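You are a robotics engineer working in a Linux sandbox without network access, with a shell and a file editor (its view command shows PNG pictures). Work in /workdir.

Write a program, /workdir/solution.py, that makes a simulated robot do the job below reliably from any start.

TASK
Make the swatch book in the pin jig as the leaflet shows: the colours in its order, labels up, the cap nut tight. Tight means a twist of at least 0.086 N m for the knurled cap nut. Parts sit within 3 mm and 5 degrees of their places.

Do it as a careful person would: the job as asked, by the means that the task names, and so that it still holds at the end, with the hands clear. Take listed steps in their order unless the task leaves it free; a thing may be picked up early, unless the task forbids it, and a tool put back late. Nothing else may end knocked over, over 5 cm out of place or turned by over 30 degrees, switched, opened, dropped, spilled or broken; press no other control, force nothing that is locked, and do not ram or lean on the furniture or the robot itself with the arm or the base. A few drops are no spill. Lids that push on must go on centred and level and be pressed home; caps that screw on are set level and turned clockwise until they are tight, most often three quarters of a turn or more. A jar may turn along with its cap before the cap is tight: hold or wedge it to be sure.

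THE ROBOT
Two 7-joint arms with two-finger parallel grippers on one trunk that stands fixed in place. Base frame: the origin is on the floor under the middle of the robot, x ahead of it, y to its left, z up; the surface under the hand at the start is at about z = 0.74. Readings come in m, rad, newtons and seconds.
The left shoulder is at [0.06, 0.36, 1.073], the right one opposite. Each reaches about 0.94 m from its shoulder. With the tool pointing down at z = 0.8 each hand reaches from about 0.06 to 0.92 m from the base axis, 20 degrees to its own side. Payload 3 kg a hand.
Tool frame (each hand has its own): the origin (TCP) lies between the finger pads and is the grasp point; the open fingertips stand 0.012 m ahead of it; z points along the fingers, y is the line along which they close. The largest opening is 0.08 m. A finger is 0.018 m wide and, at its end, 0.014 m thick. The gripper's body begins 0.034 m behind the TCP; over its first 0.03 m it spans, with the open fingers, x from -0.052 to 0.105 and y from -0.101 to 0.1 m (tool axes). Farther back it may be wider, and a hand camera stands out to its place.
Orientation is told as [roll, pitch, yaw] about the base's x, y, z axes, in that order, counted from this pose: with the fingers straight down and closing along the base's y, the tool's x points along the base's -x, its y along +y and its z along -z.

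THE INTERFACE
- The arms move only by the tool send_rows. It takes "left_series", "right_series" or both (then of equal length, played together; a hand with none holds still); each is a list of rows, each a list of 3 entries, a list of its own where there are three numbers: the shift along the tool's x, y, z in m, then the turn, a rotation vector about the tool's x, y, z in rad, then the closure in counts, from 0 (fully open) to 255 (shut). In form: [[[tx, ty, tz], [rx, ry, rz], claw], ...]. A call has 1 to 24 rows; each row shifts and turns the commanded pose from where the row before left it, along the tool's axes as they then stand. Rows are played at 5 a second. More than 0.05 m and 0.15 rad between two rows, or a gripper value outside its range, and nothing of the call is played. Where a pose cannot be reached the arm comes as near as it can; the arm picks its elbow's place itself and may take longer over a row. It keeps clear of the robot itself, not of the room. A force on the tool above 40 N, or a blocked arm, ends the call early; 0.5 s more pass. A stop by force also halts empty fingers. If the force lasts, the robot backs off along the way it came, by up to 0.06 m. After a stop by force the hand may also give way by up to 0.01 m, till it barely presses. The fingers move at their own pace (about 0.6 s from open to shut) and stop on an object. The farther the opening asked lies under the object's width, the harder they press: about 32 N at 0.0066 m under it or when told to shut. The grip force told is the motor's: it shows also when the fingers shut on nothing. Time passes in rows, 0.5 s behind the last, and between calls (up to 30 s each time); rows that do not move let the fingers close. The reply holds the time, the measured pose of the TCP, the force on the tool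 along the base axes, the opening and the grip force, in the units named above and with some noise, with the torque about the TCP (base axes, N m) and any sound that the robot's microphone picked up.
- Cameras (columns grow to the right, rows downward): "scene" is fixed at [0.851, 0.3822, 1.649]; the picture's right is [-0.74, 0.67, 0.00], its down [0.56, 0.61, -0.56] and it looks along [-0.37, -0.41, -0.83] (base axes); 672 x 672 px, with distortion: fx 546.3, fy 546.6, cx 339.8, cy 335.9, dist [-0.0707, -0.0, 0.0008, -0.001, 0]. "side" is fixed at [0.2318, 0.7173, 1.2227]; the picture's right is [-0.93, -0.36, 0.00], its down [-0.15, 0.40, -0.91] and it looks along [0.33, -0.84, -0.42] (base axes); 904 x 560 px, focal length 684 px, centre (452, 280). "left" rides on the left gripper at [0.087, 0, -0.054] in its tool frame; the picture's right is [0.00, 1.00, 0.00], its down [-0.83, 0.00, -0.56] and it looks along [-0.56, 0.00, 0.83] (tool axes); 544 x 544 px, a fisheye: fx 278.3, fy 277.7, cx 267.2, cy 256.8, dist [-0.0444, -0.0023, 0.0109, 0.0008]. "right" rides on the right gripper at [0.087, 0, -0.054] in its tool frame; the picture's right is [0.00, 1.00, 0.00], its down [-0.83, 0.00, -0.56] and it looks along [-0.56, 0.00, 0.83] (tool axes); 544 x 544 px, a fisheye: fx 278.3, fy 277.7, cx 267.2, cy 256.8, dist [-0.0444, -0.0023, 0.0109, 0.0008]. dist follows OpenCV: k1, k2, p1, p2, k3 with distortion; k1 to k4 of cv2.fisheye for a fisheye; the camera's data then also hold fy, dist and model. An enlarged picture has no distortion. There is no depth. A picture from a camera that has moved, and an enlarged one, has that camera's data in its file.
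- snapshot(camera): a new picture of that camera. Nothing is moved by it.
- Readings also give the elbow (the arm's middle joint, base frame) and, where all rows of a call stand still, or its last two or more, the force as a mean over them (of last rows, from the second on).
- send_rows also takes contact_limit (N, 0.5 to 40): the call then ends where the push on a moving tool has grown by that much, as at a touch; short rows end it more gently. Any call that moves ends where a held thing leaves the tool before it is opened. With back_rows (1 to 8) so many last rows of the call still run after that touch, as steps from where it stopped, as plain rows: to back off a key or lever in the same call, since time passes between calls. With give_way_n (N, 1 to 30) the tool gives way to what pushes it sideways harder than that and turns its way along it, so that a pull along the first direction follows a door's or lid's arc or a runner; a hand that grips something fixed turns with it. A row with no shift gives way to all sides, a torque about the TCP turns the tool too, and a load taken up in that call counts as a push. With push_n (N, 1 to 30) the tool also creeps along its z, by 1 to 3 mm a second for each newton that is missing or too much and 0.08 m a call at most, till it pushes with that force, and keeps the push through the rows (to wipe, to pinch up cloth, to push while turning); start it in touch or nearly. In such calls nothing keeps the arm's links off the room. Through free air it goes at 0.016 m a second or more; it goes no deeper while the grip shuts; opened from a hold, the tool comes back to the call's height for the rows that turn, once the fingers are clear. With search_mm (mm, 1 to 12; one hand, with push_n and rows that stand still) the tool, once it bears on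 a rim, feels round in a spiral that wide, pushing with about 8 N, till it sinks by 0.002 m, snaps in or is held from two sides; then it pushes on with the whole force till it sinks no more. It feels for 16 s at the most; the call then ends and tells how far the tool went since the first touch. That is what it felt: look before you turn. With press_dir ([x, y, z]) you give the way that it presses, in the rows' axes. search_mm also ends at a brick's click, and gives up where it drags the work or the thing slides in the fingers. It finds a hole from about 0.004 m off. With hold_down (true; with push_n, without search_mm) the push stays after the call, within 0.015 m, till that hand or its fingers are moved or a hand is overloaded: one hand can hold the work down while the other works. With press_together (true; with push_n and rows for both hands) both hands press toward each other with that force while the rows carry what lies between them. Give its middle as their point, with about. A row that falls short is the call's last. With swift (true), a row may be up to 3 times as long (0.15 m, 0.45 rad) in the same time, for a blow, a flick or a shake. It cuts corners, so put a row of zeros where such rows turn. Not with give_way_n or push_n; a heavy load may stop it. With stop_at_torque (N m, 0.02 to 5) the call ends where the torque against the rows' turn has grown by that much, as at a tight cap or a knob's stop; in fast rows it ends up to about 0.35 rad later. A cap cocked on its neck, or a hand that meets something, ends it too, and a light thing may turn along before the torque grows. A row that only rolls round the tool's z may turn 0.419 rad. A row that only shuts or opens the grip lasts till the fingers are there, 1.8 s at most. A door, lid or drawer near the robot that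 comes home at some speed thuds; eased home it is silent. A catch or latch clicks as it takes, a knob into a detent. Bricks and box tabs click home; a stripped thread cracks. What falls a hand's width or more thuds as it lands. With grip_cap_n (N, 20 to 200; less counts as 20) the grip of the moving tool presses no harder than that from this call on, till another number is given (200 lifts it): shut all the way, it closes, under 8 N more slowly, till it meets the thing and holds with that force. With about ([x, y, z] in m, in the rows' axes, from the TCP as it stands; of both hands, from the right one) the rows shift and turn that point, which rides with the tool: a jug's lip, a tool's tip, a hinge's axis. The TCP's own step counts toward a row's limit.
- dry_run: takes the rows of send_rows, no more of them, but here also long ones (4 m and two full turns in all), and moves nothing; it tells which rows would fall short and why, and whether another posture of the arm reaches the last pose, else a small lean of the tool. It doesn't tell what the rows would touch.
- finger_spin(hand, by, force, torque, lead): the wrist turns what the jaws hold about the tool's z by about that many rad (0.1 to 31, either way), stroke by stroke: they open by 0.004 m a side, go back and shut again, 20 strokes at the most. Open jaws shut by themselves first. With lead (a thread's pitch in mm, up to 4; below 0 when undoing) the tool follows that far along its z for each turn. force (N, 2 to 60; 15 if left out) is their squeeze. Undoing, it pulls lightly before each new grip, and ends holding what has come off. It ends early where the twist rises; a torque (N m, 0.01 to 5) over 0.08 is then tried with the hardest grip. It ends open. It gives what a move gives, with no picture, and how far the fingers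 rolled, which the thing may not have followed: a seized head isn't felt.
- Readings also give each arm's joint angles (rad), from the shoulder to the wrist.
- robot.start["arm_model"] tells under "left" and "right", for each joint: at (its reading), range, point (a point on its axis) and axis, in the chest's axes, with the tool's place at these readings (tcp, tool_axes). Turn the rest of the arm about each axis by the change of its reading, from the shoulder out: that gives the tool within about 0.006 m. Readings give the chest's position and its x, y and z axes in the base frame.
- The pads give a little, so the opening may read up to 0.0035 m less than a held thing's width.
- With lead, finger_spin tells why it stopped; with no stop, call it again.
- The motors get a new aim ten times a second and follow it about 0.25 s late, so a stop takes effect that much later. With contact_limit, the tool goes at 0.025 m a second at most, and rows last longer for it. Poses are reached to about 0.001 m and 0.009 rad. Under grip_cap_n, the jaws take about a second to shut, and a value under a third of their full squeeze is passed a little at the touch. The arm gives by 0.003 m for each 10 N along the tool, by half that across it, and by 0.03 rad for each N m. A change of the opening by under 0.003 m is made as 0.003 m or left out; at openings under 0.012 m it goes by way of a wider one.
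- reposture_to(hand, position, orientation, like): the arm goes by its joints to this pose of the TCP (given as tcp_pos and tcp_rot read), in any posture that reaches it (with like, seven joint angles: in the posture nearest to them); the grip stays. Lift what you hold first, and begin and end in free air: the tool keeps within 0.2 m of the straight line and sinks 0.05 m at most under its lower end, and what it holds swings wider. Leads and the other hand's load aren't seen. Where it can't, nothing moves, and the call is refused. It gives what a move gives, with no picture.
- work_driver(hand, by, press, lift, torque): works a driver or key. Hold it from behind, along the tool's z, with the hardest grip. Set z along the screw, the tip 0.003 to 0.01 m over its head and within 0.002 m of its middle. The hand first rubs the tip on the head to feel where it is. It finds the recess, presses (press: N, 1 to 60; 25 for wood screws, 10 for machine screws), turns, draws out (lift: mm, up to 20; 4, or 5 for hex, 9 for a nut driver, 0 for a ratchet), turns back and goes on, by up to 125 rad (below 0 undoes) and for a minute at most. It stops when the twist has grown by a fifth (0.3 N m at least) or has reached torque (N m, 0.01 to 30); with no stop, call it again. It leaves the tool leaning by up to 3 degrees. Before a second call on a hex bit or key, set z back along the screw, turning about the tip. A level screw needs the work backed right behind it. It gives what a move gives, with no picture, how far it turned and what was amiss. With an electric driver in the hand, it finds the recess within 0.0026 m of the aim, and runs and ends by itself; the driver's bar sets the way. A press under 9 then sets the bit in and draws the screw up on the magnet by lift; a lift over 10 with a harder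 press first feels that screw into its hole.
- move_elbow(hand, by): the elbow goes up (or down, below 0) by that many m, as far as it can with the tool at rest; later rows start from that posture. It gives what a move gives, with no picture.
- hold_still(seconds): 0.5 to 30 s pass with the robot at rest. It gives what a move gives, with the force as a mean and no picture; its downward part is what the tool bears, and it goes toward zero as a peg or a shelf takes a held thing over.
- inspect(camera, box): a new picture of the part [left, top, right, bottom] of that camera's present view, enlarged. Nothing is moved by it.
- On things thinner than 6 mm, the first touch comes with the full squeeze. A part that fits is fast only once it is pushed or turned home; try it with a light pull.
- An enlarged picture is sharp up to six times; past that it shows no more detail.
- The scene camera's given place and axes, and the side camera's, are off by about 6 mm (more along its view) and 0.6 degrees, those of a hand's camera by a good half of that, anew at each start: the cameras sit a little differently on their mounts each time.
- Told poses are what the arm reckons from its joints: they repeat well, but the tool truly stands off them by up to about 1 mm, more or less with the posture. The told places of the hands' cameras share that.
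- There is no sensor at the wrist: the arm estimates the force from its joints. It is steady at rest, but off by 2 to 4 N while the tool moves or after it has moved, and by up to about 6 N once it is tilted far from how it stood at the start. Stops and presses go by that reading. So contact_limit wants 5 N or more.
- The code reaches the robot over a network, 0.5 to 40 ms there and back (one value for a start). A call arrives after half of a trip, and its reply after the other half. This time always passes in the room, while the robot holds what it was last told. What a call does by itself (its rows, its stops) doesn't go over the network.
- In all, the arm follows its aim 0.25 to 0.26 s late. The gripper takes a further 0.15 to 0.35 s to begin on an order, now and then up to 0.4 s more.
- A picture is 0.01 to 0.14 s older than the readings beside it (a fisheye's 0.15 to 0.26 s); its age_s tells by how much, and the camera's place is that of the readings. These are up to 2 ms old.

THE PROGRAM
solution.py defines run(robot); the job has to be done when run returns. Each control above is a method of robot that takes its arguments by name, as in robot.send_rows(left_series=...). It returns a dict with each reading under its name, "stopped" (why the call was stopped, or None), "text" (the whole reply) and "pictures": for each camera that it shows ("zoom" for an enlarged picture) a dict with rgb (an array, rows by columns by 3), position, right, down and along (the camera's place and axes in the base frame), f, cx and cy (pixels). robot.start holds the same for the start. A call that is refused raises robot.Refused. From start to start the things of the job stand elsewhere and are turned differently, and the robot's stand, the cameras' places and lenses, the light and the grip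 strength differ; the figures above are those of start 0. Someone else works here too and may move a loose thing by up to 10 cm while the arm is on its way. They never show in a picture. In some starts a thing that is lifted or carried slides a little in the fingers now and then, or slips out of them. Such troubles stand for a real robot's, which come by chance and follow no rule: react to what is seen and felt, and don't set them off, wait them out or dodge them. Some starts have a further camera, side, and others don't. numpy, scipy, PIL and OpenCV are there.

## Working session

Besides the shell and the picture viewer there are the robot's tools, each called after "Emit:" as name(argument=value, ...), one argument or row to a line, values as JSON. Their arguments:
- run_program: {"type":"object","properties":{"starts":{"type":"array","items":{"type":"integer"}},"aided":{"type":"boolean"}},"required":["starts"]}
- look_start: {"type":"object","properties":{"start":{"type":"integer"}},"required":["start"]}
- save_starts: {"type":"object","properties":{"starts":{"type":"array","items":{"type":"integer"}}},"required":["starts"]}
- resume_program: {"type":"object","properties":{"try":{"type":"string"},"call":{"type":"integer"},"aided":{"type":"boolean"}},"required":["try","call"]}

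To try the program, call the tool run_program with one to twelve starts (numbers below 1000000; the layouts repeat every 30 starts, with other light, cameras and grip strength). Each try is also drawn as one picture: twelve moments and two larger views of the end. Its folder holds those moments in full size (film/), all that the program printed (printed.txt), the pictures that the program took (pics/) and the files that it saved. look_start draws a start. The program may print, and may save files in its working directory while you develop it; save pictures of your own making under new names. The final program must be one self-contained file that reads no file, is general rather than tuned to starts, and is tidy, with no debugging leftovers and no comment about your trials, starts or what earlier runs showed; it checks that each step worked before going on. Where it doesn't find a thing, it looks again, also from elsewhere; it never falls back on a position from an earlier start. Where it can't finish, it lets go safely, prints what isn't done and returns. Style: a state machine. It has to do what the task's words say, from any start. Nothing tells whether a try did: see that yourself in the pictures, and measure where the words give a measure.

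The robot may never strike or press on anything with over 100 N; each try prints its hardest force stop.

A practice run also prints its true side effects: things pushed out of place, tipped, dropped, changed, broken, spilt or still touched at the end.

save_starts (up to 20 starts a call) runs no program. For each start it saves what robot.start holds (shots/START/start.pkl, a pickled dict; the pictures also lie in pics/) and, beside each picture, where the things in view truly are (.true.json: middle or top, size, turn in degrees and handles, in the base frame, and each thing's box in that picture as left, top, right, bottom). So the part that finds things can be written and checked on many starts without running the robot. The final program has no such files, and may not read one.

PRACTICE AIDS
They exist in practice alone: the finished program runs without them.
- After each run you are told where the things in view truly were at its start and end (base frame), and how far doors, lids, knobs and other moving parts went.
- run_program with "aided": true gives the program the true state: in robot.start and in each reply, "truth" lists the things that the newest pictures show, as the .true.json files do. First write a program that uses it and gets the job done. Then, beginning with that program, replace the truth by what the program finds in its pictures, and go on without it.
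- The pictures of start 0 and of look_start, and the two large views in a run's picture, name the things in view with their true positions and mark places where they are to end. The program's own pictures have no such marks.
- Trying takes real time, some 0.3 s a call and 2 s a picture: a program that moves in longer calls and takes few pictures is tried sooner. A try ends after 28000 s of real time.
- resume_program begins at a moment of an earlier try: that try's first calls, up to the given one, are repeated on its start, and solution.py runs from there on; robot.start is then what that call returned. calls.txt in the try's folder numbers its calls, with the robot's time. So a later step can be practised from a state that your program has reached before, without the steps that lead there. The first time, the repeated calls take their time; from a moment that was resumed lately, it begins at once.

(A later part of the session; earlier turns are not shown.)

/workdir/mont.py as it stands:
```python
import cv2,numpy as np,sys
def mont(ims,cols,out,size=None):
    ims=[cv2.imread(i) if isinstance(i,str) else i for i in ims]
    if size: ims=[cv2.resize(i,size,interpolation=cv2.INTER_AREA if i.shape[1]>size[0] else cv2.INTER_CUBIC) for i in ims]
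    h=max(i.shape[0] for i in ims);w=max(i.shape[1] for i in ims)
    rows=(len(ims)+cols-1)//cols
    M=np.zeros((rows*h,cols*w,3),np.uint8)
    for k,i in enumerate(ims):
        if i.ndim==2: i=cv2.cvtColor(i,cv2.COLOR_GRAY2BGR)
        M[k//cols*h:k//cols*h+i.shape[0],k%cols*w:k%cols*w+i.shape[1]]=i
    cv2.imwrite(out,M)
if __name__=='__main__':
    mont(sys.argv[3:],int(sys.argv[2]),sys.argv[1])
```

View /workdir/v/b.png

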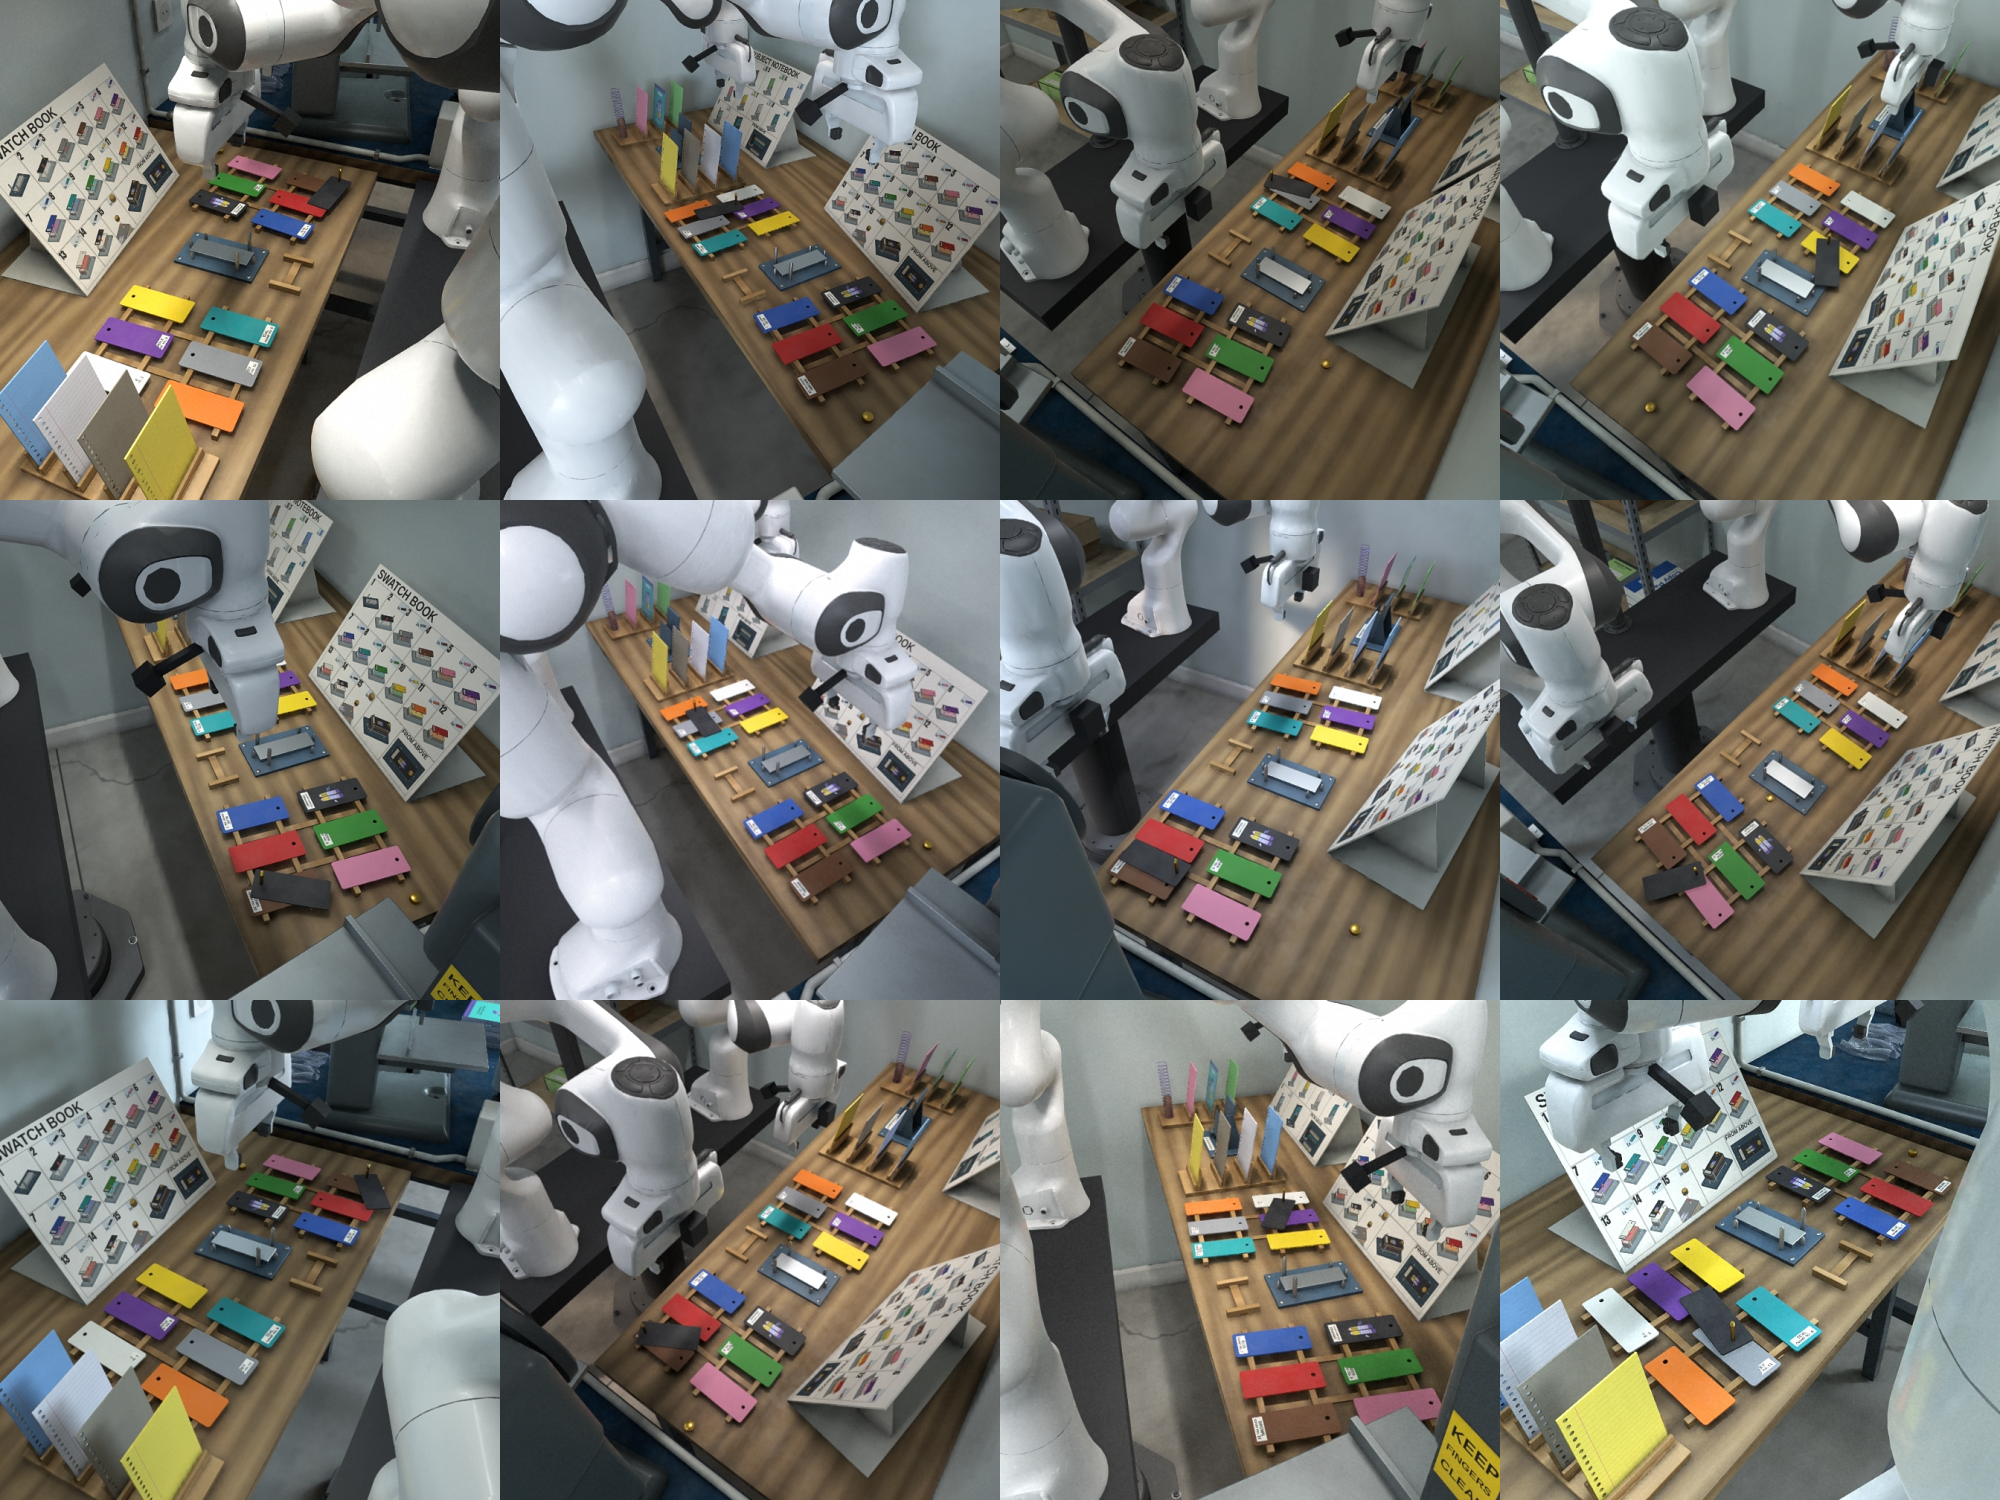

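View /workdir/v/c.png

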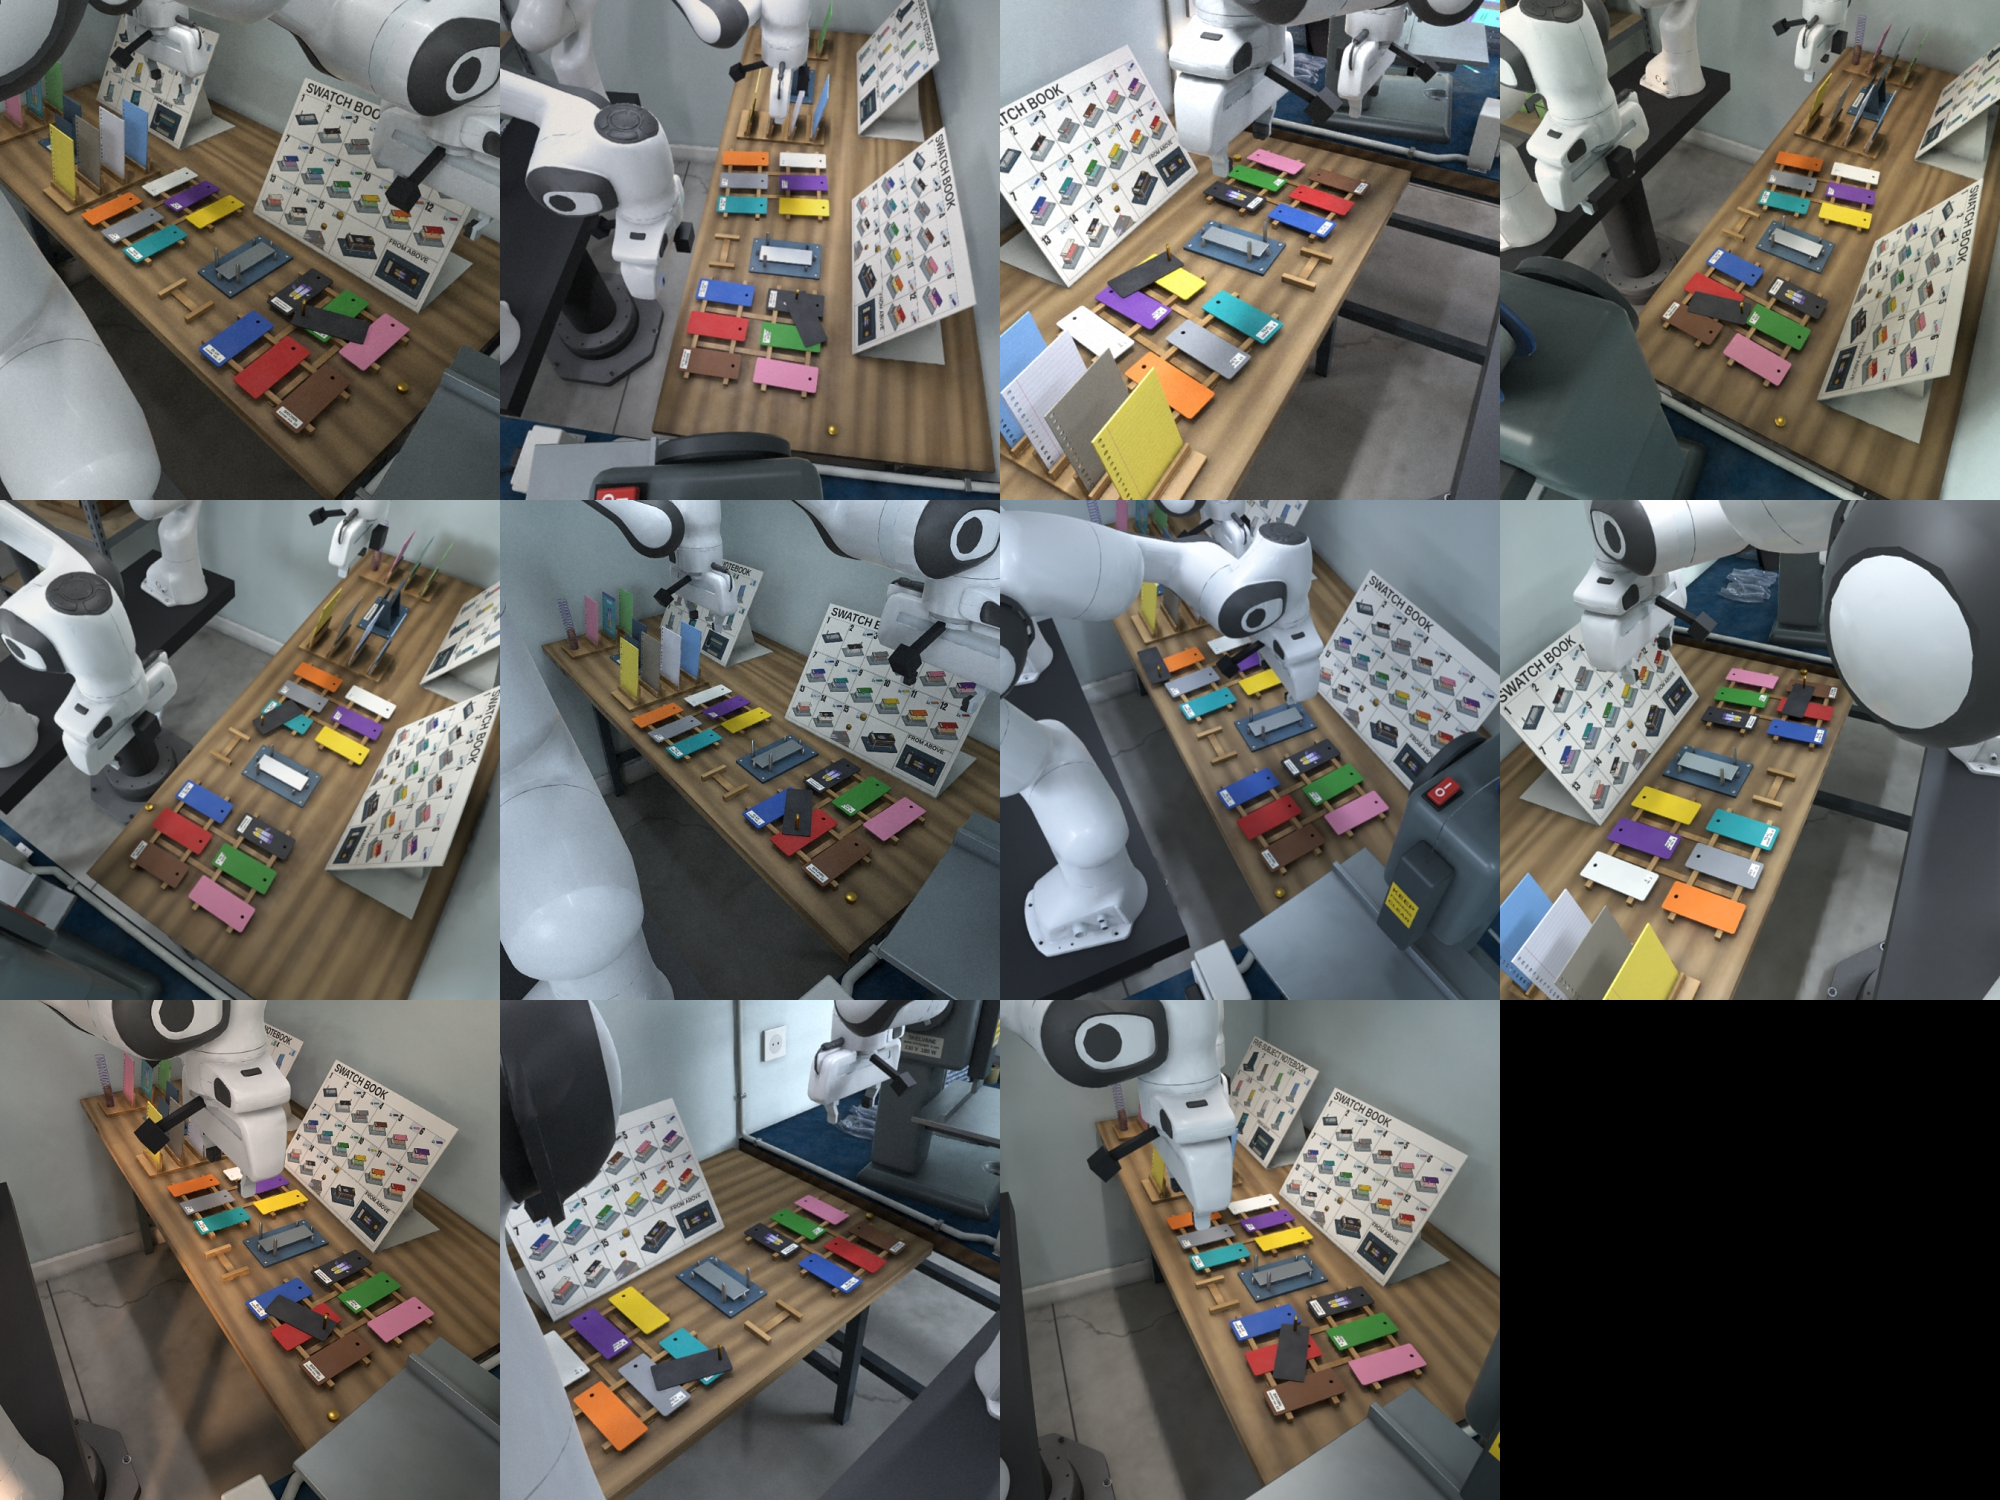

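```bash
cd /workdir; mkdir -p dev; cat > dev/base0.py <<'E'
import numpy as np, cv2, pickle, time, os
from scipy.spatial.transform import Rotation as Rot
DOWN=np.diag([-1.,1,-1])
def rotm(rpy): return Rot.from_euler('xyz',rpy).as_matrix()@DOWN
def project(pic,P):
    P=np.asarray(P,float); d=P-pic['position']
    x,y,z=d@pic['right'],d@pic['down'],d@pic['along']
    m=pic.get('model'); k=pic.get('dist')
    if m=='fisheye':
        r=np.hypot(x,y)+1e-12; th=np.arctan2(r,z); t2=th*th
        s=th*(1+t2*(k[0]+t2*(k[1]+t2*(k[2]+t2*k[3]))))/r; u,v=x*s,y*s
    else:
        u,v=x/z,y/z
        if m=='radial':
            r2=u*u+v*v; s=1+r2*(k[0]+r2*(k[1]+r2*k[4]))
            u,v=u*s+2*k[2]*u*v+k[3]*(r2+2*u*u), v*s+k[2]*(r2+2*v*v)+2*k[3]*u*v
    return np.stack([pic['f']*u+pic['cx'],pic.get('fy',pic['f'])*v+pic['cy']],-1)
class B:
    def __init__(s,robot):
        s.r=robot; s.last=robot.start; s.claw={'left':0,'right':0}; s.log=[]
    def call(s,name,**k):
        o=getattr(s.r,name)(**k)
        if 'left_tcp_pos' in o: s.last=o
        return o
    def pose(s,h): return np.array(s.last[h+'_tcp_pos']),rotm(s.last[h+'_tcp_rot'])
    def go(s,h,p,R,step=.04,ast=.14,**k):
        p0,R0=s.pose(h); p=np.array(p,float)
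        rv=Rot.from_matrix(R0.T@R).as_rotvec()
        n=int(max(1,np.ceil(max(np.linalg.norm(p-p0)/step,np.linalg.norm(rv)/ast))))
        rows=[]
        for i in range(n):
            Ri=R0@Rot.from_rotvec(rv*i/n).as_matrix()
            rows.append([(Ri.T@(p-p0)/n).tolist(),(rv/n).tolist(),s.claw[h]])
        for i in range(0,n,24):
            o=s.call('send_rows',**{h+'_series':rows[i:i+24]},**k)
            if o['stopped']: print('STOP',o['stopped']); break
        return o
    def save(s,name,o):
        pickle.dump(dict(o),open(name+'.pkl','wb'))
    def zoom(s,cam,pic,P,half,name):
        u=project(pic,P); 
        o=s.call('inspect',camera=cam,box=[int(u[0]-half),int(u[1]-half),int(u[0]+half),int(u[1]+half)])
        s.save(name,o); cv2.imwrite(name+'.png',o['pictures']['zoom']['rgb'][...,::-1]); return o
E
cat > dev/e1.py <<'E'
def run(robot):
    b=B(robot)
    print(os.getcwd(), os.listdir('.'), os.path.exists('/workdir/dev'))
    print(robot.start.get('truth'))
    o=b.call('inspect',camera='side',box=[90,90,390,350]); cv2.imwrite('leaf_side.png',o['pictures']['zoom']['rgb'][...,::-1])
    print(o['text']); print({k:(v if k!='rgb' else v.shape) for k,v in o['pictures']['zoom'].items()}, list(o.keys()))
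    o=b.call('inspect',camera='side',box=[320,270,470,365]); cv2.imwrite('jig_side.png',o['pictures']['zoom']['rgb'][...,::-1]); b.save('jig_side',o)
    o=b.call('inspect',camera='side',box=[450,240,600,335]); cv2.imwrite('cov_side.png',o['pictures']['zoom']['rgb'][...,::-1]); b.save('cov_side',o)
    o=b.go('left',[.66,-.07,1.0],rotm([0,-.3,0])); print(o['text'], list(o['pictures']))
    o=b.call('snapshot',camera='left'); print(o['text']); pic=o['pictures']['left']; b.save('l1',o)
    o=b.zoom('left',pic,[.88,-.1,.85],130,'leaf_hand'); print(o['text']); print({k:(v if k!='rgb' else v.shape) for k,v in o['pictures']['zoom'].items()})
    o=b.go('left',[.62,-.07,.86],rotm([0,0,0])); print(o['text'])
    o=b.call('snapshot',camera='left'); pic=o['pictures']['left']; b.save('l2',o); print(o.get('truth'))
    o=b.zoom('left',pic,[.62,-.07,.76],110,'jig_hand')
    o=b.go('left',[.68,-.07,.88],rotm([0,0.4,0])); print(o['text'])
    o=b.call('snapshot',camera='left'); pic=o['pictures']['left']; b.save('l3',o)
    o=b.zoom('left',pic,[.62,-.07,.76],140,'jig_hand2')
    o=b.go('left',[.55,.2,1.0],rotm([0,0,0]))
    o=b.go('right',[.45,-.323,.80],rotm([0,0,0])); 
    o=b.call('snapshot',camera='right'); pic=o['pictures']['right']; b.save('r1',o)
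    o=b.zoom('right',pic,[.44,-.323,.746],45,'nut')
    o=b.zoom('right',pic,[.48,-.175,.776],60,'post')
E
cat dev/base0.py dev/e1.py > solution.py
```

```text
(no output)
```

Emit:
run_program(
  starts=[0],
  aided=true,
)

```text
start 0: the program crashed; ended at 11 s after 17 calls; force stops 0; side effects: none; picture: runs/003_start0/film.png
truly, at the start (base frame, m): back cover middle [0.51, -0.211, 0.775], turned 39.0 degrees; sample board middle [0.514, 0.159, 0.755], turned -87.0 degrees; sample board middle [0.54, -0.417, 0.755], turned -87.0 degrees; sample board middle [0.696, -0.409, 0.755], turned -89.0 degrees; sample board middle [0.67, 0.167, 0.755], turned -86.0 degrees; sample board middle [0.532, -0.253, 0.755], turned -88.0 degrees; sample board middle [0.518, 0.077, 0.755], turned -88.0 degrees; sample board middle [0.692, -0.327, 0.755], turned -86.0 degrees; sample board middle [0.674, 0.085, 0.755], turned -88.0 degrees; sample board middle [0.51, 0.241, 0.755], turned -87.0 degrees; sample board middle [0.536, -0.335, 0.755], turned -87.0 degrees; sample board middle [0.665, 0.249, 0.755], turned -88.0 degrees; title cover middle [0.688, -0.245, 0.755], turned -87.0 degrees; knurled cap nut middle [0.44, -0.323, 0.746], turned 71.0 degrees; stitcher flywheel middle [0.59, -0.588, 1.195], turned to -0.0 degrees (shut 0.0, open 360.0); stitcher driver middle [0.484, -0.686, 1.034], slid to -0.0 (shut 0.0, open 0.028)
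truly, at the end (base frame, m): back cover middle [0.51, -0.211, 0.775], turned 39.0 degrees; sample board middle [0.514, 0.159, 0.755], turned -87.0 degrees; sample board middle [0.54, -0.417, 0.755], turned -87.0 degrees; sample board middle [0.696, -0.409, 0.755], turned -89.0 degrees; sample board middle [0.67, 0.167, 0.755], turned -86.0 degrees; sample board middle [0.532, -0.253, 0.755], turned -88.0 degrees; sample board middle [0.518, 0.077, 0.755], turned -88.0 degrees; sample board middle [0.692, -0.327, 0.755], turned -86.0 degrees; sample board middle [0.674, 0.085, 0.755], turned -88.0 degrees; sample board middle [0.51, 0.241, 0.755], turned -87.0 degrees; sample board middle [0.536, -0.335, 0.755], turned -87.0 degrees; sample board middle [0.665, 0.249, 0.755], turned -88.0 degrees; title cover middle [0.688, -0.245, 0.755], turned -87.0 degrees; knurled cap nut middle [0.44, -0.323, 0.746], turned 71.0 degrees; drying rack middle [0.614, -0.331, 0.747], turned -87.0 degrees; cover rest middle [0.496, -0.126, 0.747], turned -87.0 degrees
truly, parts that move: stitcher flywheel turns from 0 (shut) to 360 (open) degrees: -0 at the start, -0 to -0 on the way, -0 at the end; stitcher driver slides from 0 (shut) to 28 (open) mm: -0 at the start, -0 to -0 on the way, -0 at the end
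7.0, 'tilt': 0, 'foot_top_z': [0.754, 0.756]}, {'name': 'sample board', 'centre': [0.665, 0.249, 0.755], 'size': [0.052, 0.125, 0.002], 'yaw': -88.0, 'tilt': 0, 'foot_top_z': [0.754, 0.756]}, {'name': 'title cover', 'centre': [0.688, -0.245, 0.755], 'size': [0.052, 0.125, 0.002], 'yaw': -87.0, 'tilt': 0, 'foot_top_z': [0.754, 0.756]}, {'name': 'knurled cap nut', 'centre': [0.44, -0.323, 0.746], 'size': [0.018, 0.018, 0.012], 'yaw': 71.0, 'tilt': 0, 'foot_top_z': [0.74, 0.751]}, {'name': 'cover rest', 'centre': [0.496, -0.126, 0.747], 'size': [0.09, 0.06, 0.014], 'yaw': -87.0, 'tilt': 0, 'foot_top_z': [0.74, 0.754]}, {'name': 'stitcher flywheel', 'centre': [0.59, -0.588, 1.195], 'moves': 'turns', 'axis': [0.18, -0.98, 0.0], 'pivot': [0.59, -0.588, 1.195], 'now': -0.0, 'shut_open': [0.0, 360.0]}]
t: 6.4
left_tcp_pos: [0.6692, -0.0709, 0.8747]
left_tcp_rot: [-0.004, 0.335, -0.003]
left_ft_force: [-2.0, 0.2, -0.1]
left_wrist_torque: [0.0, -0.25, 0.08]
left_gripper_width: 0.0799
left_grip_force: 0.1
left_joint angles: [0.497, 1.23, 0.201, 0.579, -0.002, 1.618, 0.59]
left_elbow: [0.3381, 0.19, 1.1021]
left hand out of reach, approached as far as the arm can: row 3 (row 3: the arm is stretched; short by 0.011 m and 0.07 rad)
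right_tcp_pos: [0.4892, -0.3844, 1.0748]
right_tcp_rot: [0.0, 0.0, 0.0]
right_ft_force: [0.1, 0.7, -1.1]
right_wrist_torque: [-0.02, 0.09, 0.02]
right_gripper_width: 0.0799
right_grip_force: 0.1
right_joint angles: [-0.052, -0.358, -0.003, 2.44, -0.002, 1.059, -0.056]
right_elbow: [0.027, -0.3589, 1.398]
left joints allow a turn about the tool's z of: [4.363, -1.571]
chest position: [0.0002, 0.0002, 1.0729]
chest axes: [[1.0, 0.0, 0.0], [0.0, 1.0, 0.0], [0.0, 0.0, 1.0]]
Traceback (most recent call last):
  File "solution.py", line 65, in run
    o=b.zoom('right',pic,[.48,-.175,.776],60,'post')
  File "solution.py", line 42, in zoom
    o=s.call('inspect',camera=cam,box=[int(u[0]-half),int(u[1]-half),int(u[0]+half),int(u[1]+half)])
  File "solution.py", line 22, in call
    o=getattr(s.r,name)(**k)
Refused: 550 is not a number from 0 to 544
```

```bash
cd /workdir; ls -R runs/003_start0 | head -80; cat runs/003_start0/calls.txt; grep -v "^\[{" runs/003_start0/printed.txt | grep -v "^right_\|^chest" | cut -c1-600 | head -70
```

```text
runs/003_start0:
calls.txt
cov_side.pkl
cov_side.png
film
film.png
jig_hand.pkl
jig_hand.png
jig_hand2.pkl
jig_hand2.png
jig_side.pkl
jig_side.png
l1.pkl
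l2.pkl
l3.pkl
leaf_hand.pkl
leaf_hand.png
leaf_side.png
nut.pkl
nut.png
pics
printed.txt
r1.pkl
solution.py

runs/003_start0/film:
00_0s.png
01_0s.png
02_0s.png
03_6s.png
04_6s.png
05_6s.png
06_6s.png
07_6s.png
08_6s.png
09_11s.png
10_11s.png
11_11s.png

runs/003_start0/pics:
000_left.json
000_left.png
000_right.json
000_right.png
000_scene.json
000_scene.png
000_side.json
000_side.png
001_zoom.json
001_zoom.png
002_zoom.json
002_zoom.png
003_zoom.json
003_zoom.png
005_left.json
005_left.png
006_zoom.json
006_zoom.png
008_left.json
008_left.png
009_zoom.json
009_zoom.png
012_left.json
012_left.png
013_zoom.json
013_zoom.png
016_right.json
016_right.png
017_zoom.json
017_zoom.png
1 0.1 s inspect
2 0.2 s inspect
3 0.2 s inspect
4 2.8 s send_rows
5 2.8 s snapshot
6 2.8 s inspect
7 4.2 s send_rows
8 4.2 s snapshot
9 4.2 s inspect
10 6.4 s send_rows
11 6.4 s snapshot
12 6.5 s inspect
13 9.1 s send_rows
14 11.2 s send_rows
15 11.2 s snapshot
16 11.3 s inspect
/workdir/runs/003_start0 ['.link', 'solution.py', 'printed.txt', 'pics'] True
2.15 times; it has an f, cx and cy of its own
{'position': array([0.2318, 0.7173, 1.2227]), 'right': array([-0.9325, -0.361 ,  0.    ]), 'down': array([-0.1529,  0.395 , -0.9058]), 'along': array([ 0.3271, -0.8447, -0.4236]), 'f': 1472.2, 'cx': 908.6, 'cy': 409.2, 'age_s': 0.016, 'rgb': (560, 904, 3)} ['stopped', 'text', '2.15 times; it has an f, cx and cy of its own', 'truth', 'pictures']
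t: 2.8
left_tcp_pos: [0.6607, -0.0693, 1.0007]
left_tcp_rot: [0.002, -0.298, 0.0]
left_ft_force: [-1.3, 0.3, -0.5]
left_wrist_torque: [0.07, -0.45, 0.04]
left_gripper_width: 0.0799
left_grip_force: 0.1
left_joint angles: [0.604, 0.534, 0.058, 1.564, -0.286, 0.826, 0.82]
left_elbow: [0.248, 0.2251, 1.3029]
left joints allow a turn about the tool's z of: [4.712, -1.745]
taken
1.54 times; it has an f, cx and cy of its own
{'position': array([ 0.5615, -0.0688,  1.026 ]), 'right': array([1.1e-03, 1.0e+00, 5.0e-04]), 'down': array([ 0.6263, -0.0011,  0.7796]), 'along': array([ 7.796e-01, -5.000e-04, -6.263e-01]), 'f': 429.4, 'cx': 334.4, 'cy': 155.0, 'age_s': 0.243, 'rgb': (544, 544, 3)}
t: 4.2
left_tcp_pos: [0.6195, -0.0698, 0.8605]
left_tcp_rot: [-0.002, -0.004, 0.0]
left_ft_force: [-1.3, -0.2, -0.3]
left_wrist_torque: [-0.04, -0.36, 0.07]
left_gripper_width: 0.0799
left_grip_force: 0.0
left_joint angles: [0.538, 0.733, 0.143, 1.55, -0.127, 0.864, 0.726]
left_elbow: [0.2879, 0.211, 1.2531]
left joints allow a turn about the tool's z of: [4.712, -1.745]
t: 6.4
left_tcp_pos: [0.6692, -0.0709, 0.8747]
left_tcp_rot: [-0.004, 0.335, -0.003]
left_ft_force: [-2.0, 0.2, -0.1]
left_wrist_torque: [0.0, -0.25, 0.08]
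left_gripper_width: 0.0799
left_grip_force: 0.1
left_joint angles: [0.497, 1.23, 0.201, 0.579, -0.002, 1.618, 0.59]
left_elbow: [0.3381, 0.19, 1.1021]
left hand out of reach, approached as far as the arm can: row 3 (row 3: the arm is stretched; short by 0.011 m and 0.07 rad)
left joints allow a turn about the tool's z of: [4.363, -1.571]
Traceback (most recent call last):
  File "solution.py", line 65, in run
    o=b.zoom('right',pic,[.48,-.175,.776],60,'post')
  File "solution.py", line 42, in zoom
    o=s.call('inspect',camera=cam,box=[int(u[0]-half),int(u[1]-half),int(u[0]+half),int(u[1]+half)])
  File "solution.py", line 22, in call
    o=getattr(s.r,name)(**k)
Refused: 550 is not a number from 0 to 544
```

```bash
cd /workdir/runs/003_start0; python3 ../../mont.py ../../v/a.png 2 leaf_side.png jig_side.png cov_side.png; python3 ../../mont.py ../../v/b.png 3 leaf_hand.png pics/008_left.png jig_hand.png jig_hand2.png pics/016_right.png nut.png
```

```text
(no output)
```

View /workdir/v/a.png

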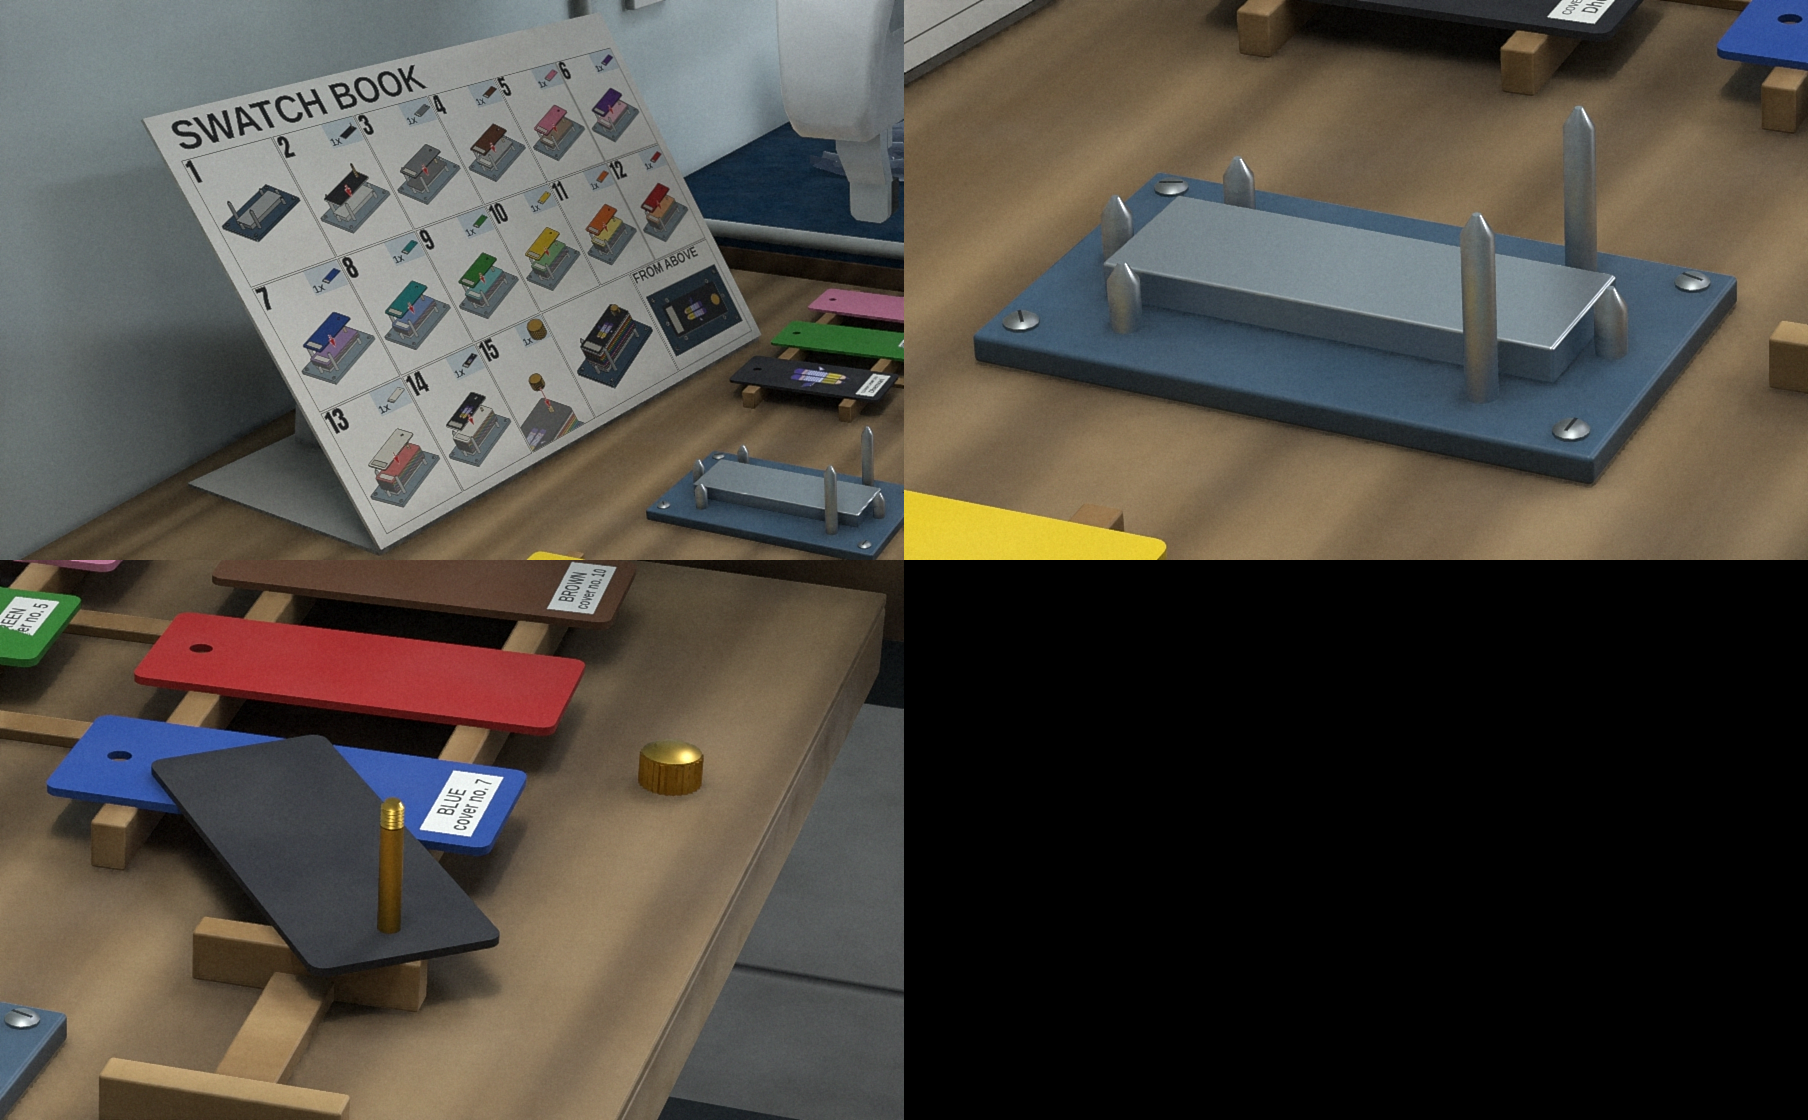

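View /workdir/v/b.png

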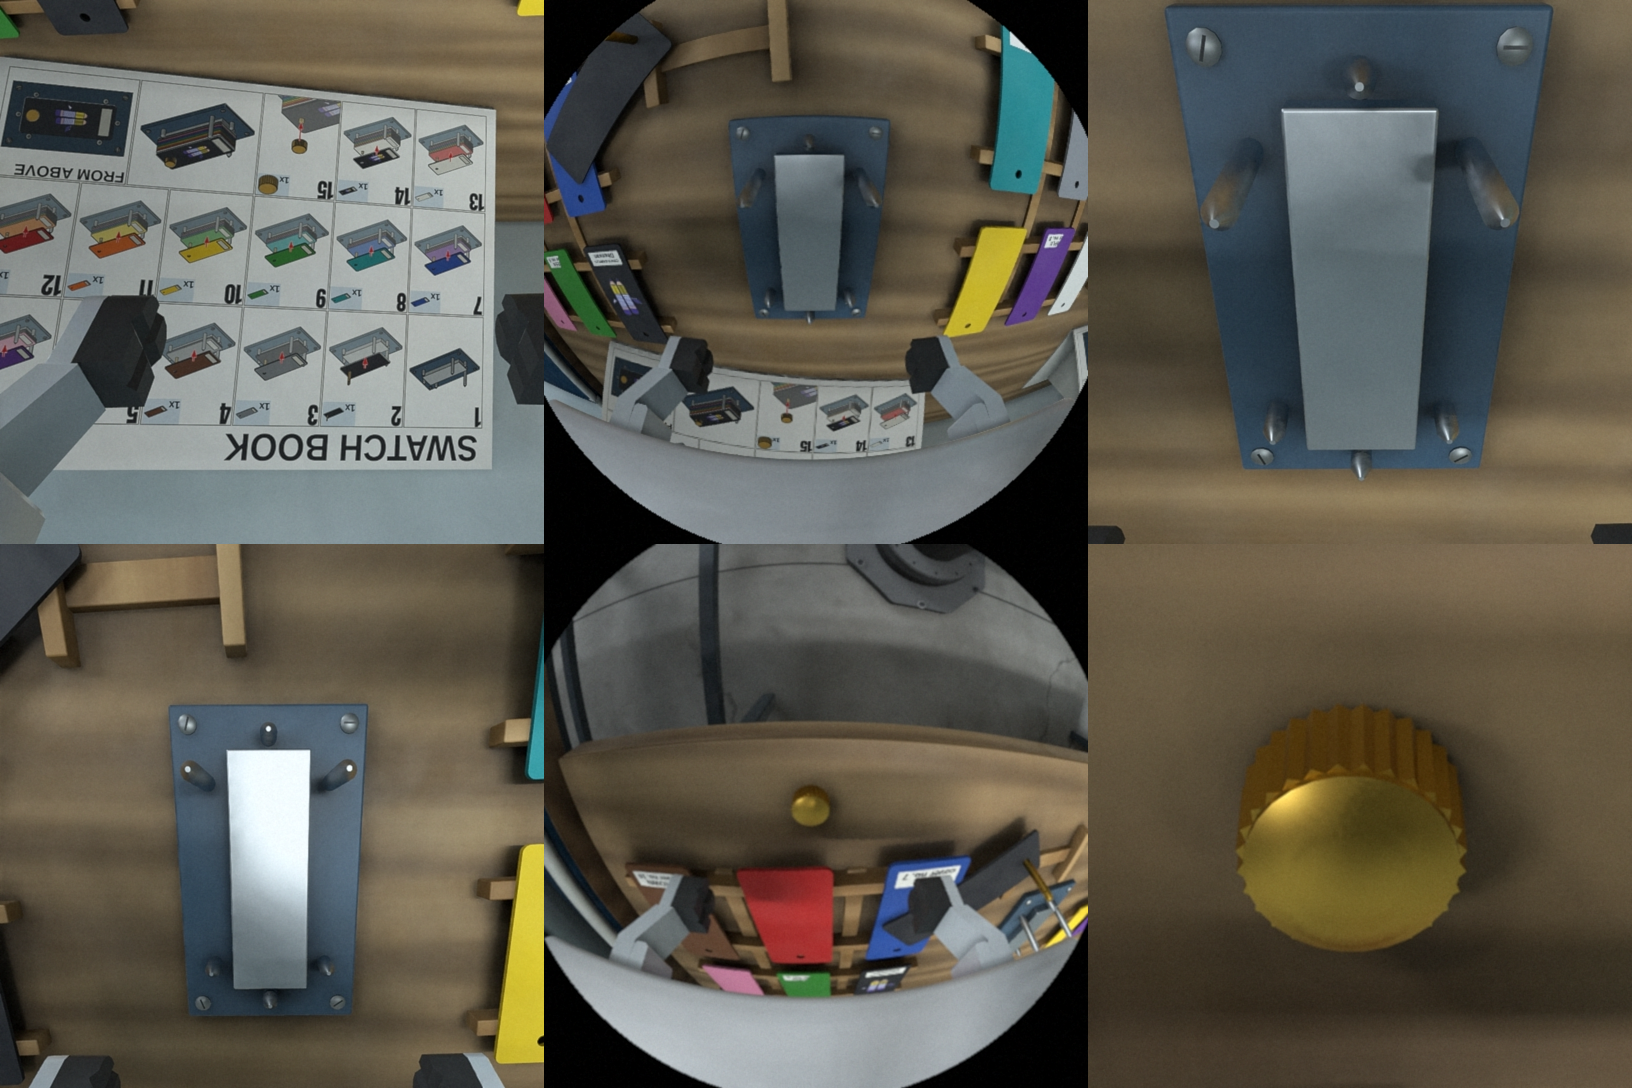

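```bash
cd /workdir; cat > dev/truth.py <<'E'
import json,pickle,glob,numpy as np
def truth(i):
    th={}
    for f in glob.glob(f'/workdir/shots/{i%30}/pics/*.true.json'):
        for t in json.load(open(f))['things']:
            th[(t['name'],tuple(t.get('centre',t.get('top',[0]))))]=t
    return list(th.values())
E
python3 -c "
import sys; sys.path.insert(0,'dev')
from truth import *
seen=set()
for i in range(30):
    T=truth(i)
    for t in T:
        if t['name'] not in seen: seen.add(t['name']); print({k:v for k,v in t.items() if k!='box'})
for i in range(30):
    T=truth(i); d=pickle.load(open(f'shots/{i}/start.pkl','rb'))
    B=np.array([t['centre'] for t in T if t['name'] in('sample board','title cover')])
    o=np.argsort(-B[:,1])
    sec=[t['centre'][:2] for t in T if t['name'] in('punched section','back board')]
    fw=[t['centre'][:2] for t in T if 'flywheel' in t['name']]
    print(i,'side' in d['pictures'],B[o[0],:2],B[o[1],:2],'xr',B[:,0].min(),B[:,0].max(),'ymin',B[:,1].min(),sec,fw)
"
```

```text
{'name': 'back cover', 'centre': [0.51, -0.211, 0.775], 'size': [0.052, 0.125, 0.039], 'yaw': 39.0, 'tilt': 2, 'foot_top_z': [0.753, 0.797]}
{'name': 'sample board', 'centre': [0.514, 0.159, 0.755], 'size': [0.052, 0.125, 0.002], 'yaw': -87.0, 'tilt': 0, 'foot_top_z': [0.754, 0.756]}
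{'name': 'title cover', 'centre': [0.688, -0.245, 0.755], 'size': [0.052, 0.125, 0.002], 'yaw': -87.0, 'tilt': 0, 'foot_top_z': [0.754, 0.756]}
{'name': 'knurled cap nut', 'centre': [0.44, -0.323, 0.746], 'size': [0.018, 0.018, 0.012], 'yaw': 71.0, 'tilt': 0, 'foot_top_z': [0.74, 0.751]}
{'name': 'stitcher flywheel', 'centre': [0.59, -0.588, 1.195], 'moves': 'turns', 'axis': [0.18, -0.98, 0.0], 'pivot': [0.59, -0.588, 1.195], 'now': -0.0, 'shut_open': [0.0, 360.0]}
{'name': 'stitcher driver', 'centre': [0.484, -0.686, 1.034], 'moves': 'slides', 'axis': [0.0, 0.0, -1.0], 'now': -0.0, 'shut_open': [0.0, 0.028]}
{'name': 'drying rack', 'centre': [0.589, -0.373, 0.747], 'size': [0.24, 0.25, 0.014], 'yaw': -92.0, 'tilt': 0, 'foot_top_z': [0.74, 0.754]}
{'name': 'punched section', 'centre': [0.681, 0.33, 0.829], 'size': [0.105, 0.148, 0.002], 'yaw': -90.0, 'tilt': 80, 'foot_top_z': [0.756, 0.902]}
{'name': 'back board', 'centre': [0.507, 0.38, 0.829], 'size': [0.105, 0.148, 0.002], 'yaw': -90.0, 'tilt': 80, 'foot_top_z': [0.756, 0.902]}
{'name': 'cover rest', 'centre': [0.483, -0.07, 0.747], 'size': [0.09, 0.06, 0.014], 'yaw': -90.0, 'tilt': 0, 'foot_top_z': [0.74, 0.754]}
0 True [0.665 0.249] [0.51  0.241] xr 0.51 0.696 ymin -0.417 [] [[0.59, -0.588]]
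1 True [0.519 0.121] [0.675 0.112] xr 0.508 0.675 ymin -0.457 [] []
2 True [0.647 0.188] [0.49  0.182] xr 0.49 0.656 ymin -0.435 [[0.681, 0.33], [0.619, 0.33]] []
3 True [0.541 0.187] [0.385 0.184] xr 0.373 0.544 ymin -0.448 [] [[0.44, -0.638]]
4 True [0.54  0.226] [0.696 0.223] xr 0.495 0.696 ymin -0.359 [] []
5 True [0.613 0.242] [0.459 0.218] xr 0.459 0.637 ymin -0.369 [[0.507, 0.38], [0.569, 0.38]] []
6 True [0.48 0.26] [0.636 0.246] xr 0.465 0.685 ymin -0.416 [[0.569, 0.38], [0.507, 0.38]] []
7 True [0.522 0.262] [0.366 0.257] xr 0.366 0.553 ymin -0.38 [] []
8 True [0.6   0.259] [0.445 0.251] xr 0.445 0.619 ymin -0.367 [[0.569, 0.38], [0.631, 0.38]] []
9 True [0.42  0.192] [0.575 0.186] xr 0.397 0.575 ymin -0.432 [[0.581, 0.33]] []
10 True [0.483 0.224] [0.639 0.209] xr 0.458 0.639 ymin -0.352 [[0.631, 0.38], [0.569, 0.38]] []
11 True [0.688 0.213] [0.532 0.213] xr 0.491 0.688 ymin -0.385 [] [[0.59, -0.588]]
12 True [0.556 0.197] [0.4   0.193] xr 0.4 0.56 ymin -0.419 [[0.581, 0.33]] []
13 True [0.706 0.25 ] [0.551 0.233] xr 0.541 0.724 ymin -0.405 [] [[0.64, -0.588]]
14 True [0.492 0.211] [0.647 0.2  ] xr 0.455 0.647 ymin -0.444 [[0.631, 0.33]] [[0.54, -0.638]]
15 True [0.405 0.257] [0.56  0.242] xr 0.349 0.56 ymin -0.36 [] [[0.44, -0.588]]
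16 True [0.625 0.2  ] [0.469 0.2  ] xr 0.452 0.626 ymin -0.39 [] []
17 True [0.403 0.238] [0.558 0.225] xr 0.389 0.562 ymin -0.384 [[0.581, 0.38]] []
18 True [0.419 0.202] [0.573 0.179] xr 0.391 0.573 ymin -0.416 [[0.519, 0.33], [0.581, 0.33]] []
19 True [0.587 0.259] [0.431 0.258] xr 0.388 0.588 ymin -0.368 [[0.581, 0.38]] []
20 True [0.697 0.245] [0.542 0.232] xr 0.542 0.711 ymin -0.353 [[0.607, 0.38]] []
21 True [0.556 0.251] [0.71  0.224] xr 0.528 0.71 ymin -0.366 [] []
22 True [0.723 0.178] [0.569 0.152] xr 0.569 0.751 ymin -0.42 [[0.607, 0.33], [0.545, 0.33]] []
23 True [0.607 0.242] [0.763 0.239] xr 0.57 0.763 ymin -0.391 [[0.607, 0.38], [0.669, 0.38]] []
24 True [0.603 0.249] [0.447 0.244] xr 0.447 0.619 ymin -0.362 [[0.569, 0.38]] []
25 True [0.558 0.174] [0.402 0.164] xr 0.394 0.569 ymin -0.423 [[0.581, 0.33], [0.519, 0.33]] []
26 True [0.605 0.216] [0.449 0.215] xr 0.442 0.609 ymin -0.402 [] [[0.54, -0.588]]
27 True [0.74  0.219] [0.584 0.218] xr 0.574 0.743 ymin -0.379 [[0.545, 0.38]] []
28 True [0.617 0.154] [0.461 0.151] xr 0.445 0.621 ymin -0.503 [[0.631, 0.28], [0.569, 0.28]] []
29 True [0.731 0.152] [0.575 0.148] xr 0.575 0.741 ymin -0.407 [[0.607, 0.33], [0.669, 0.33]] []
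```

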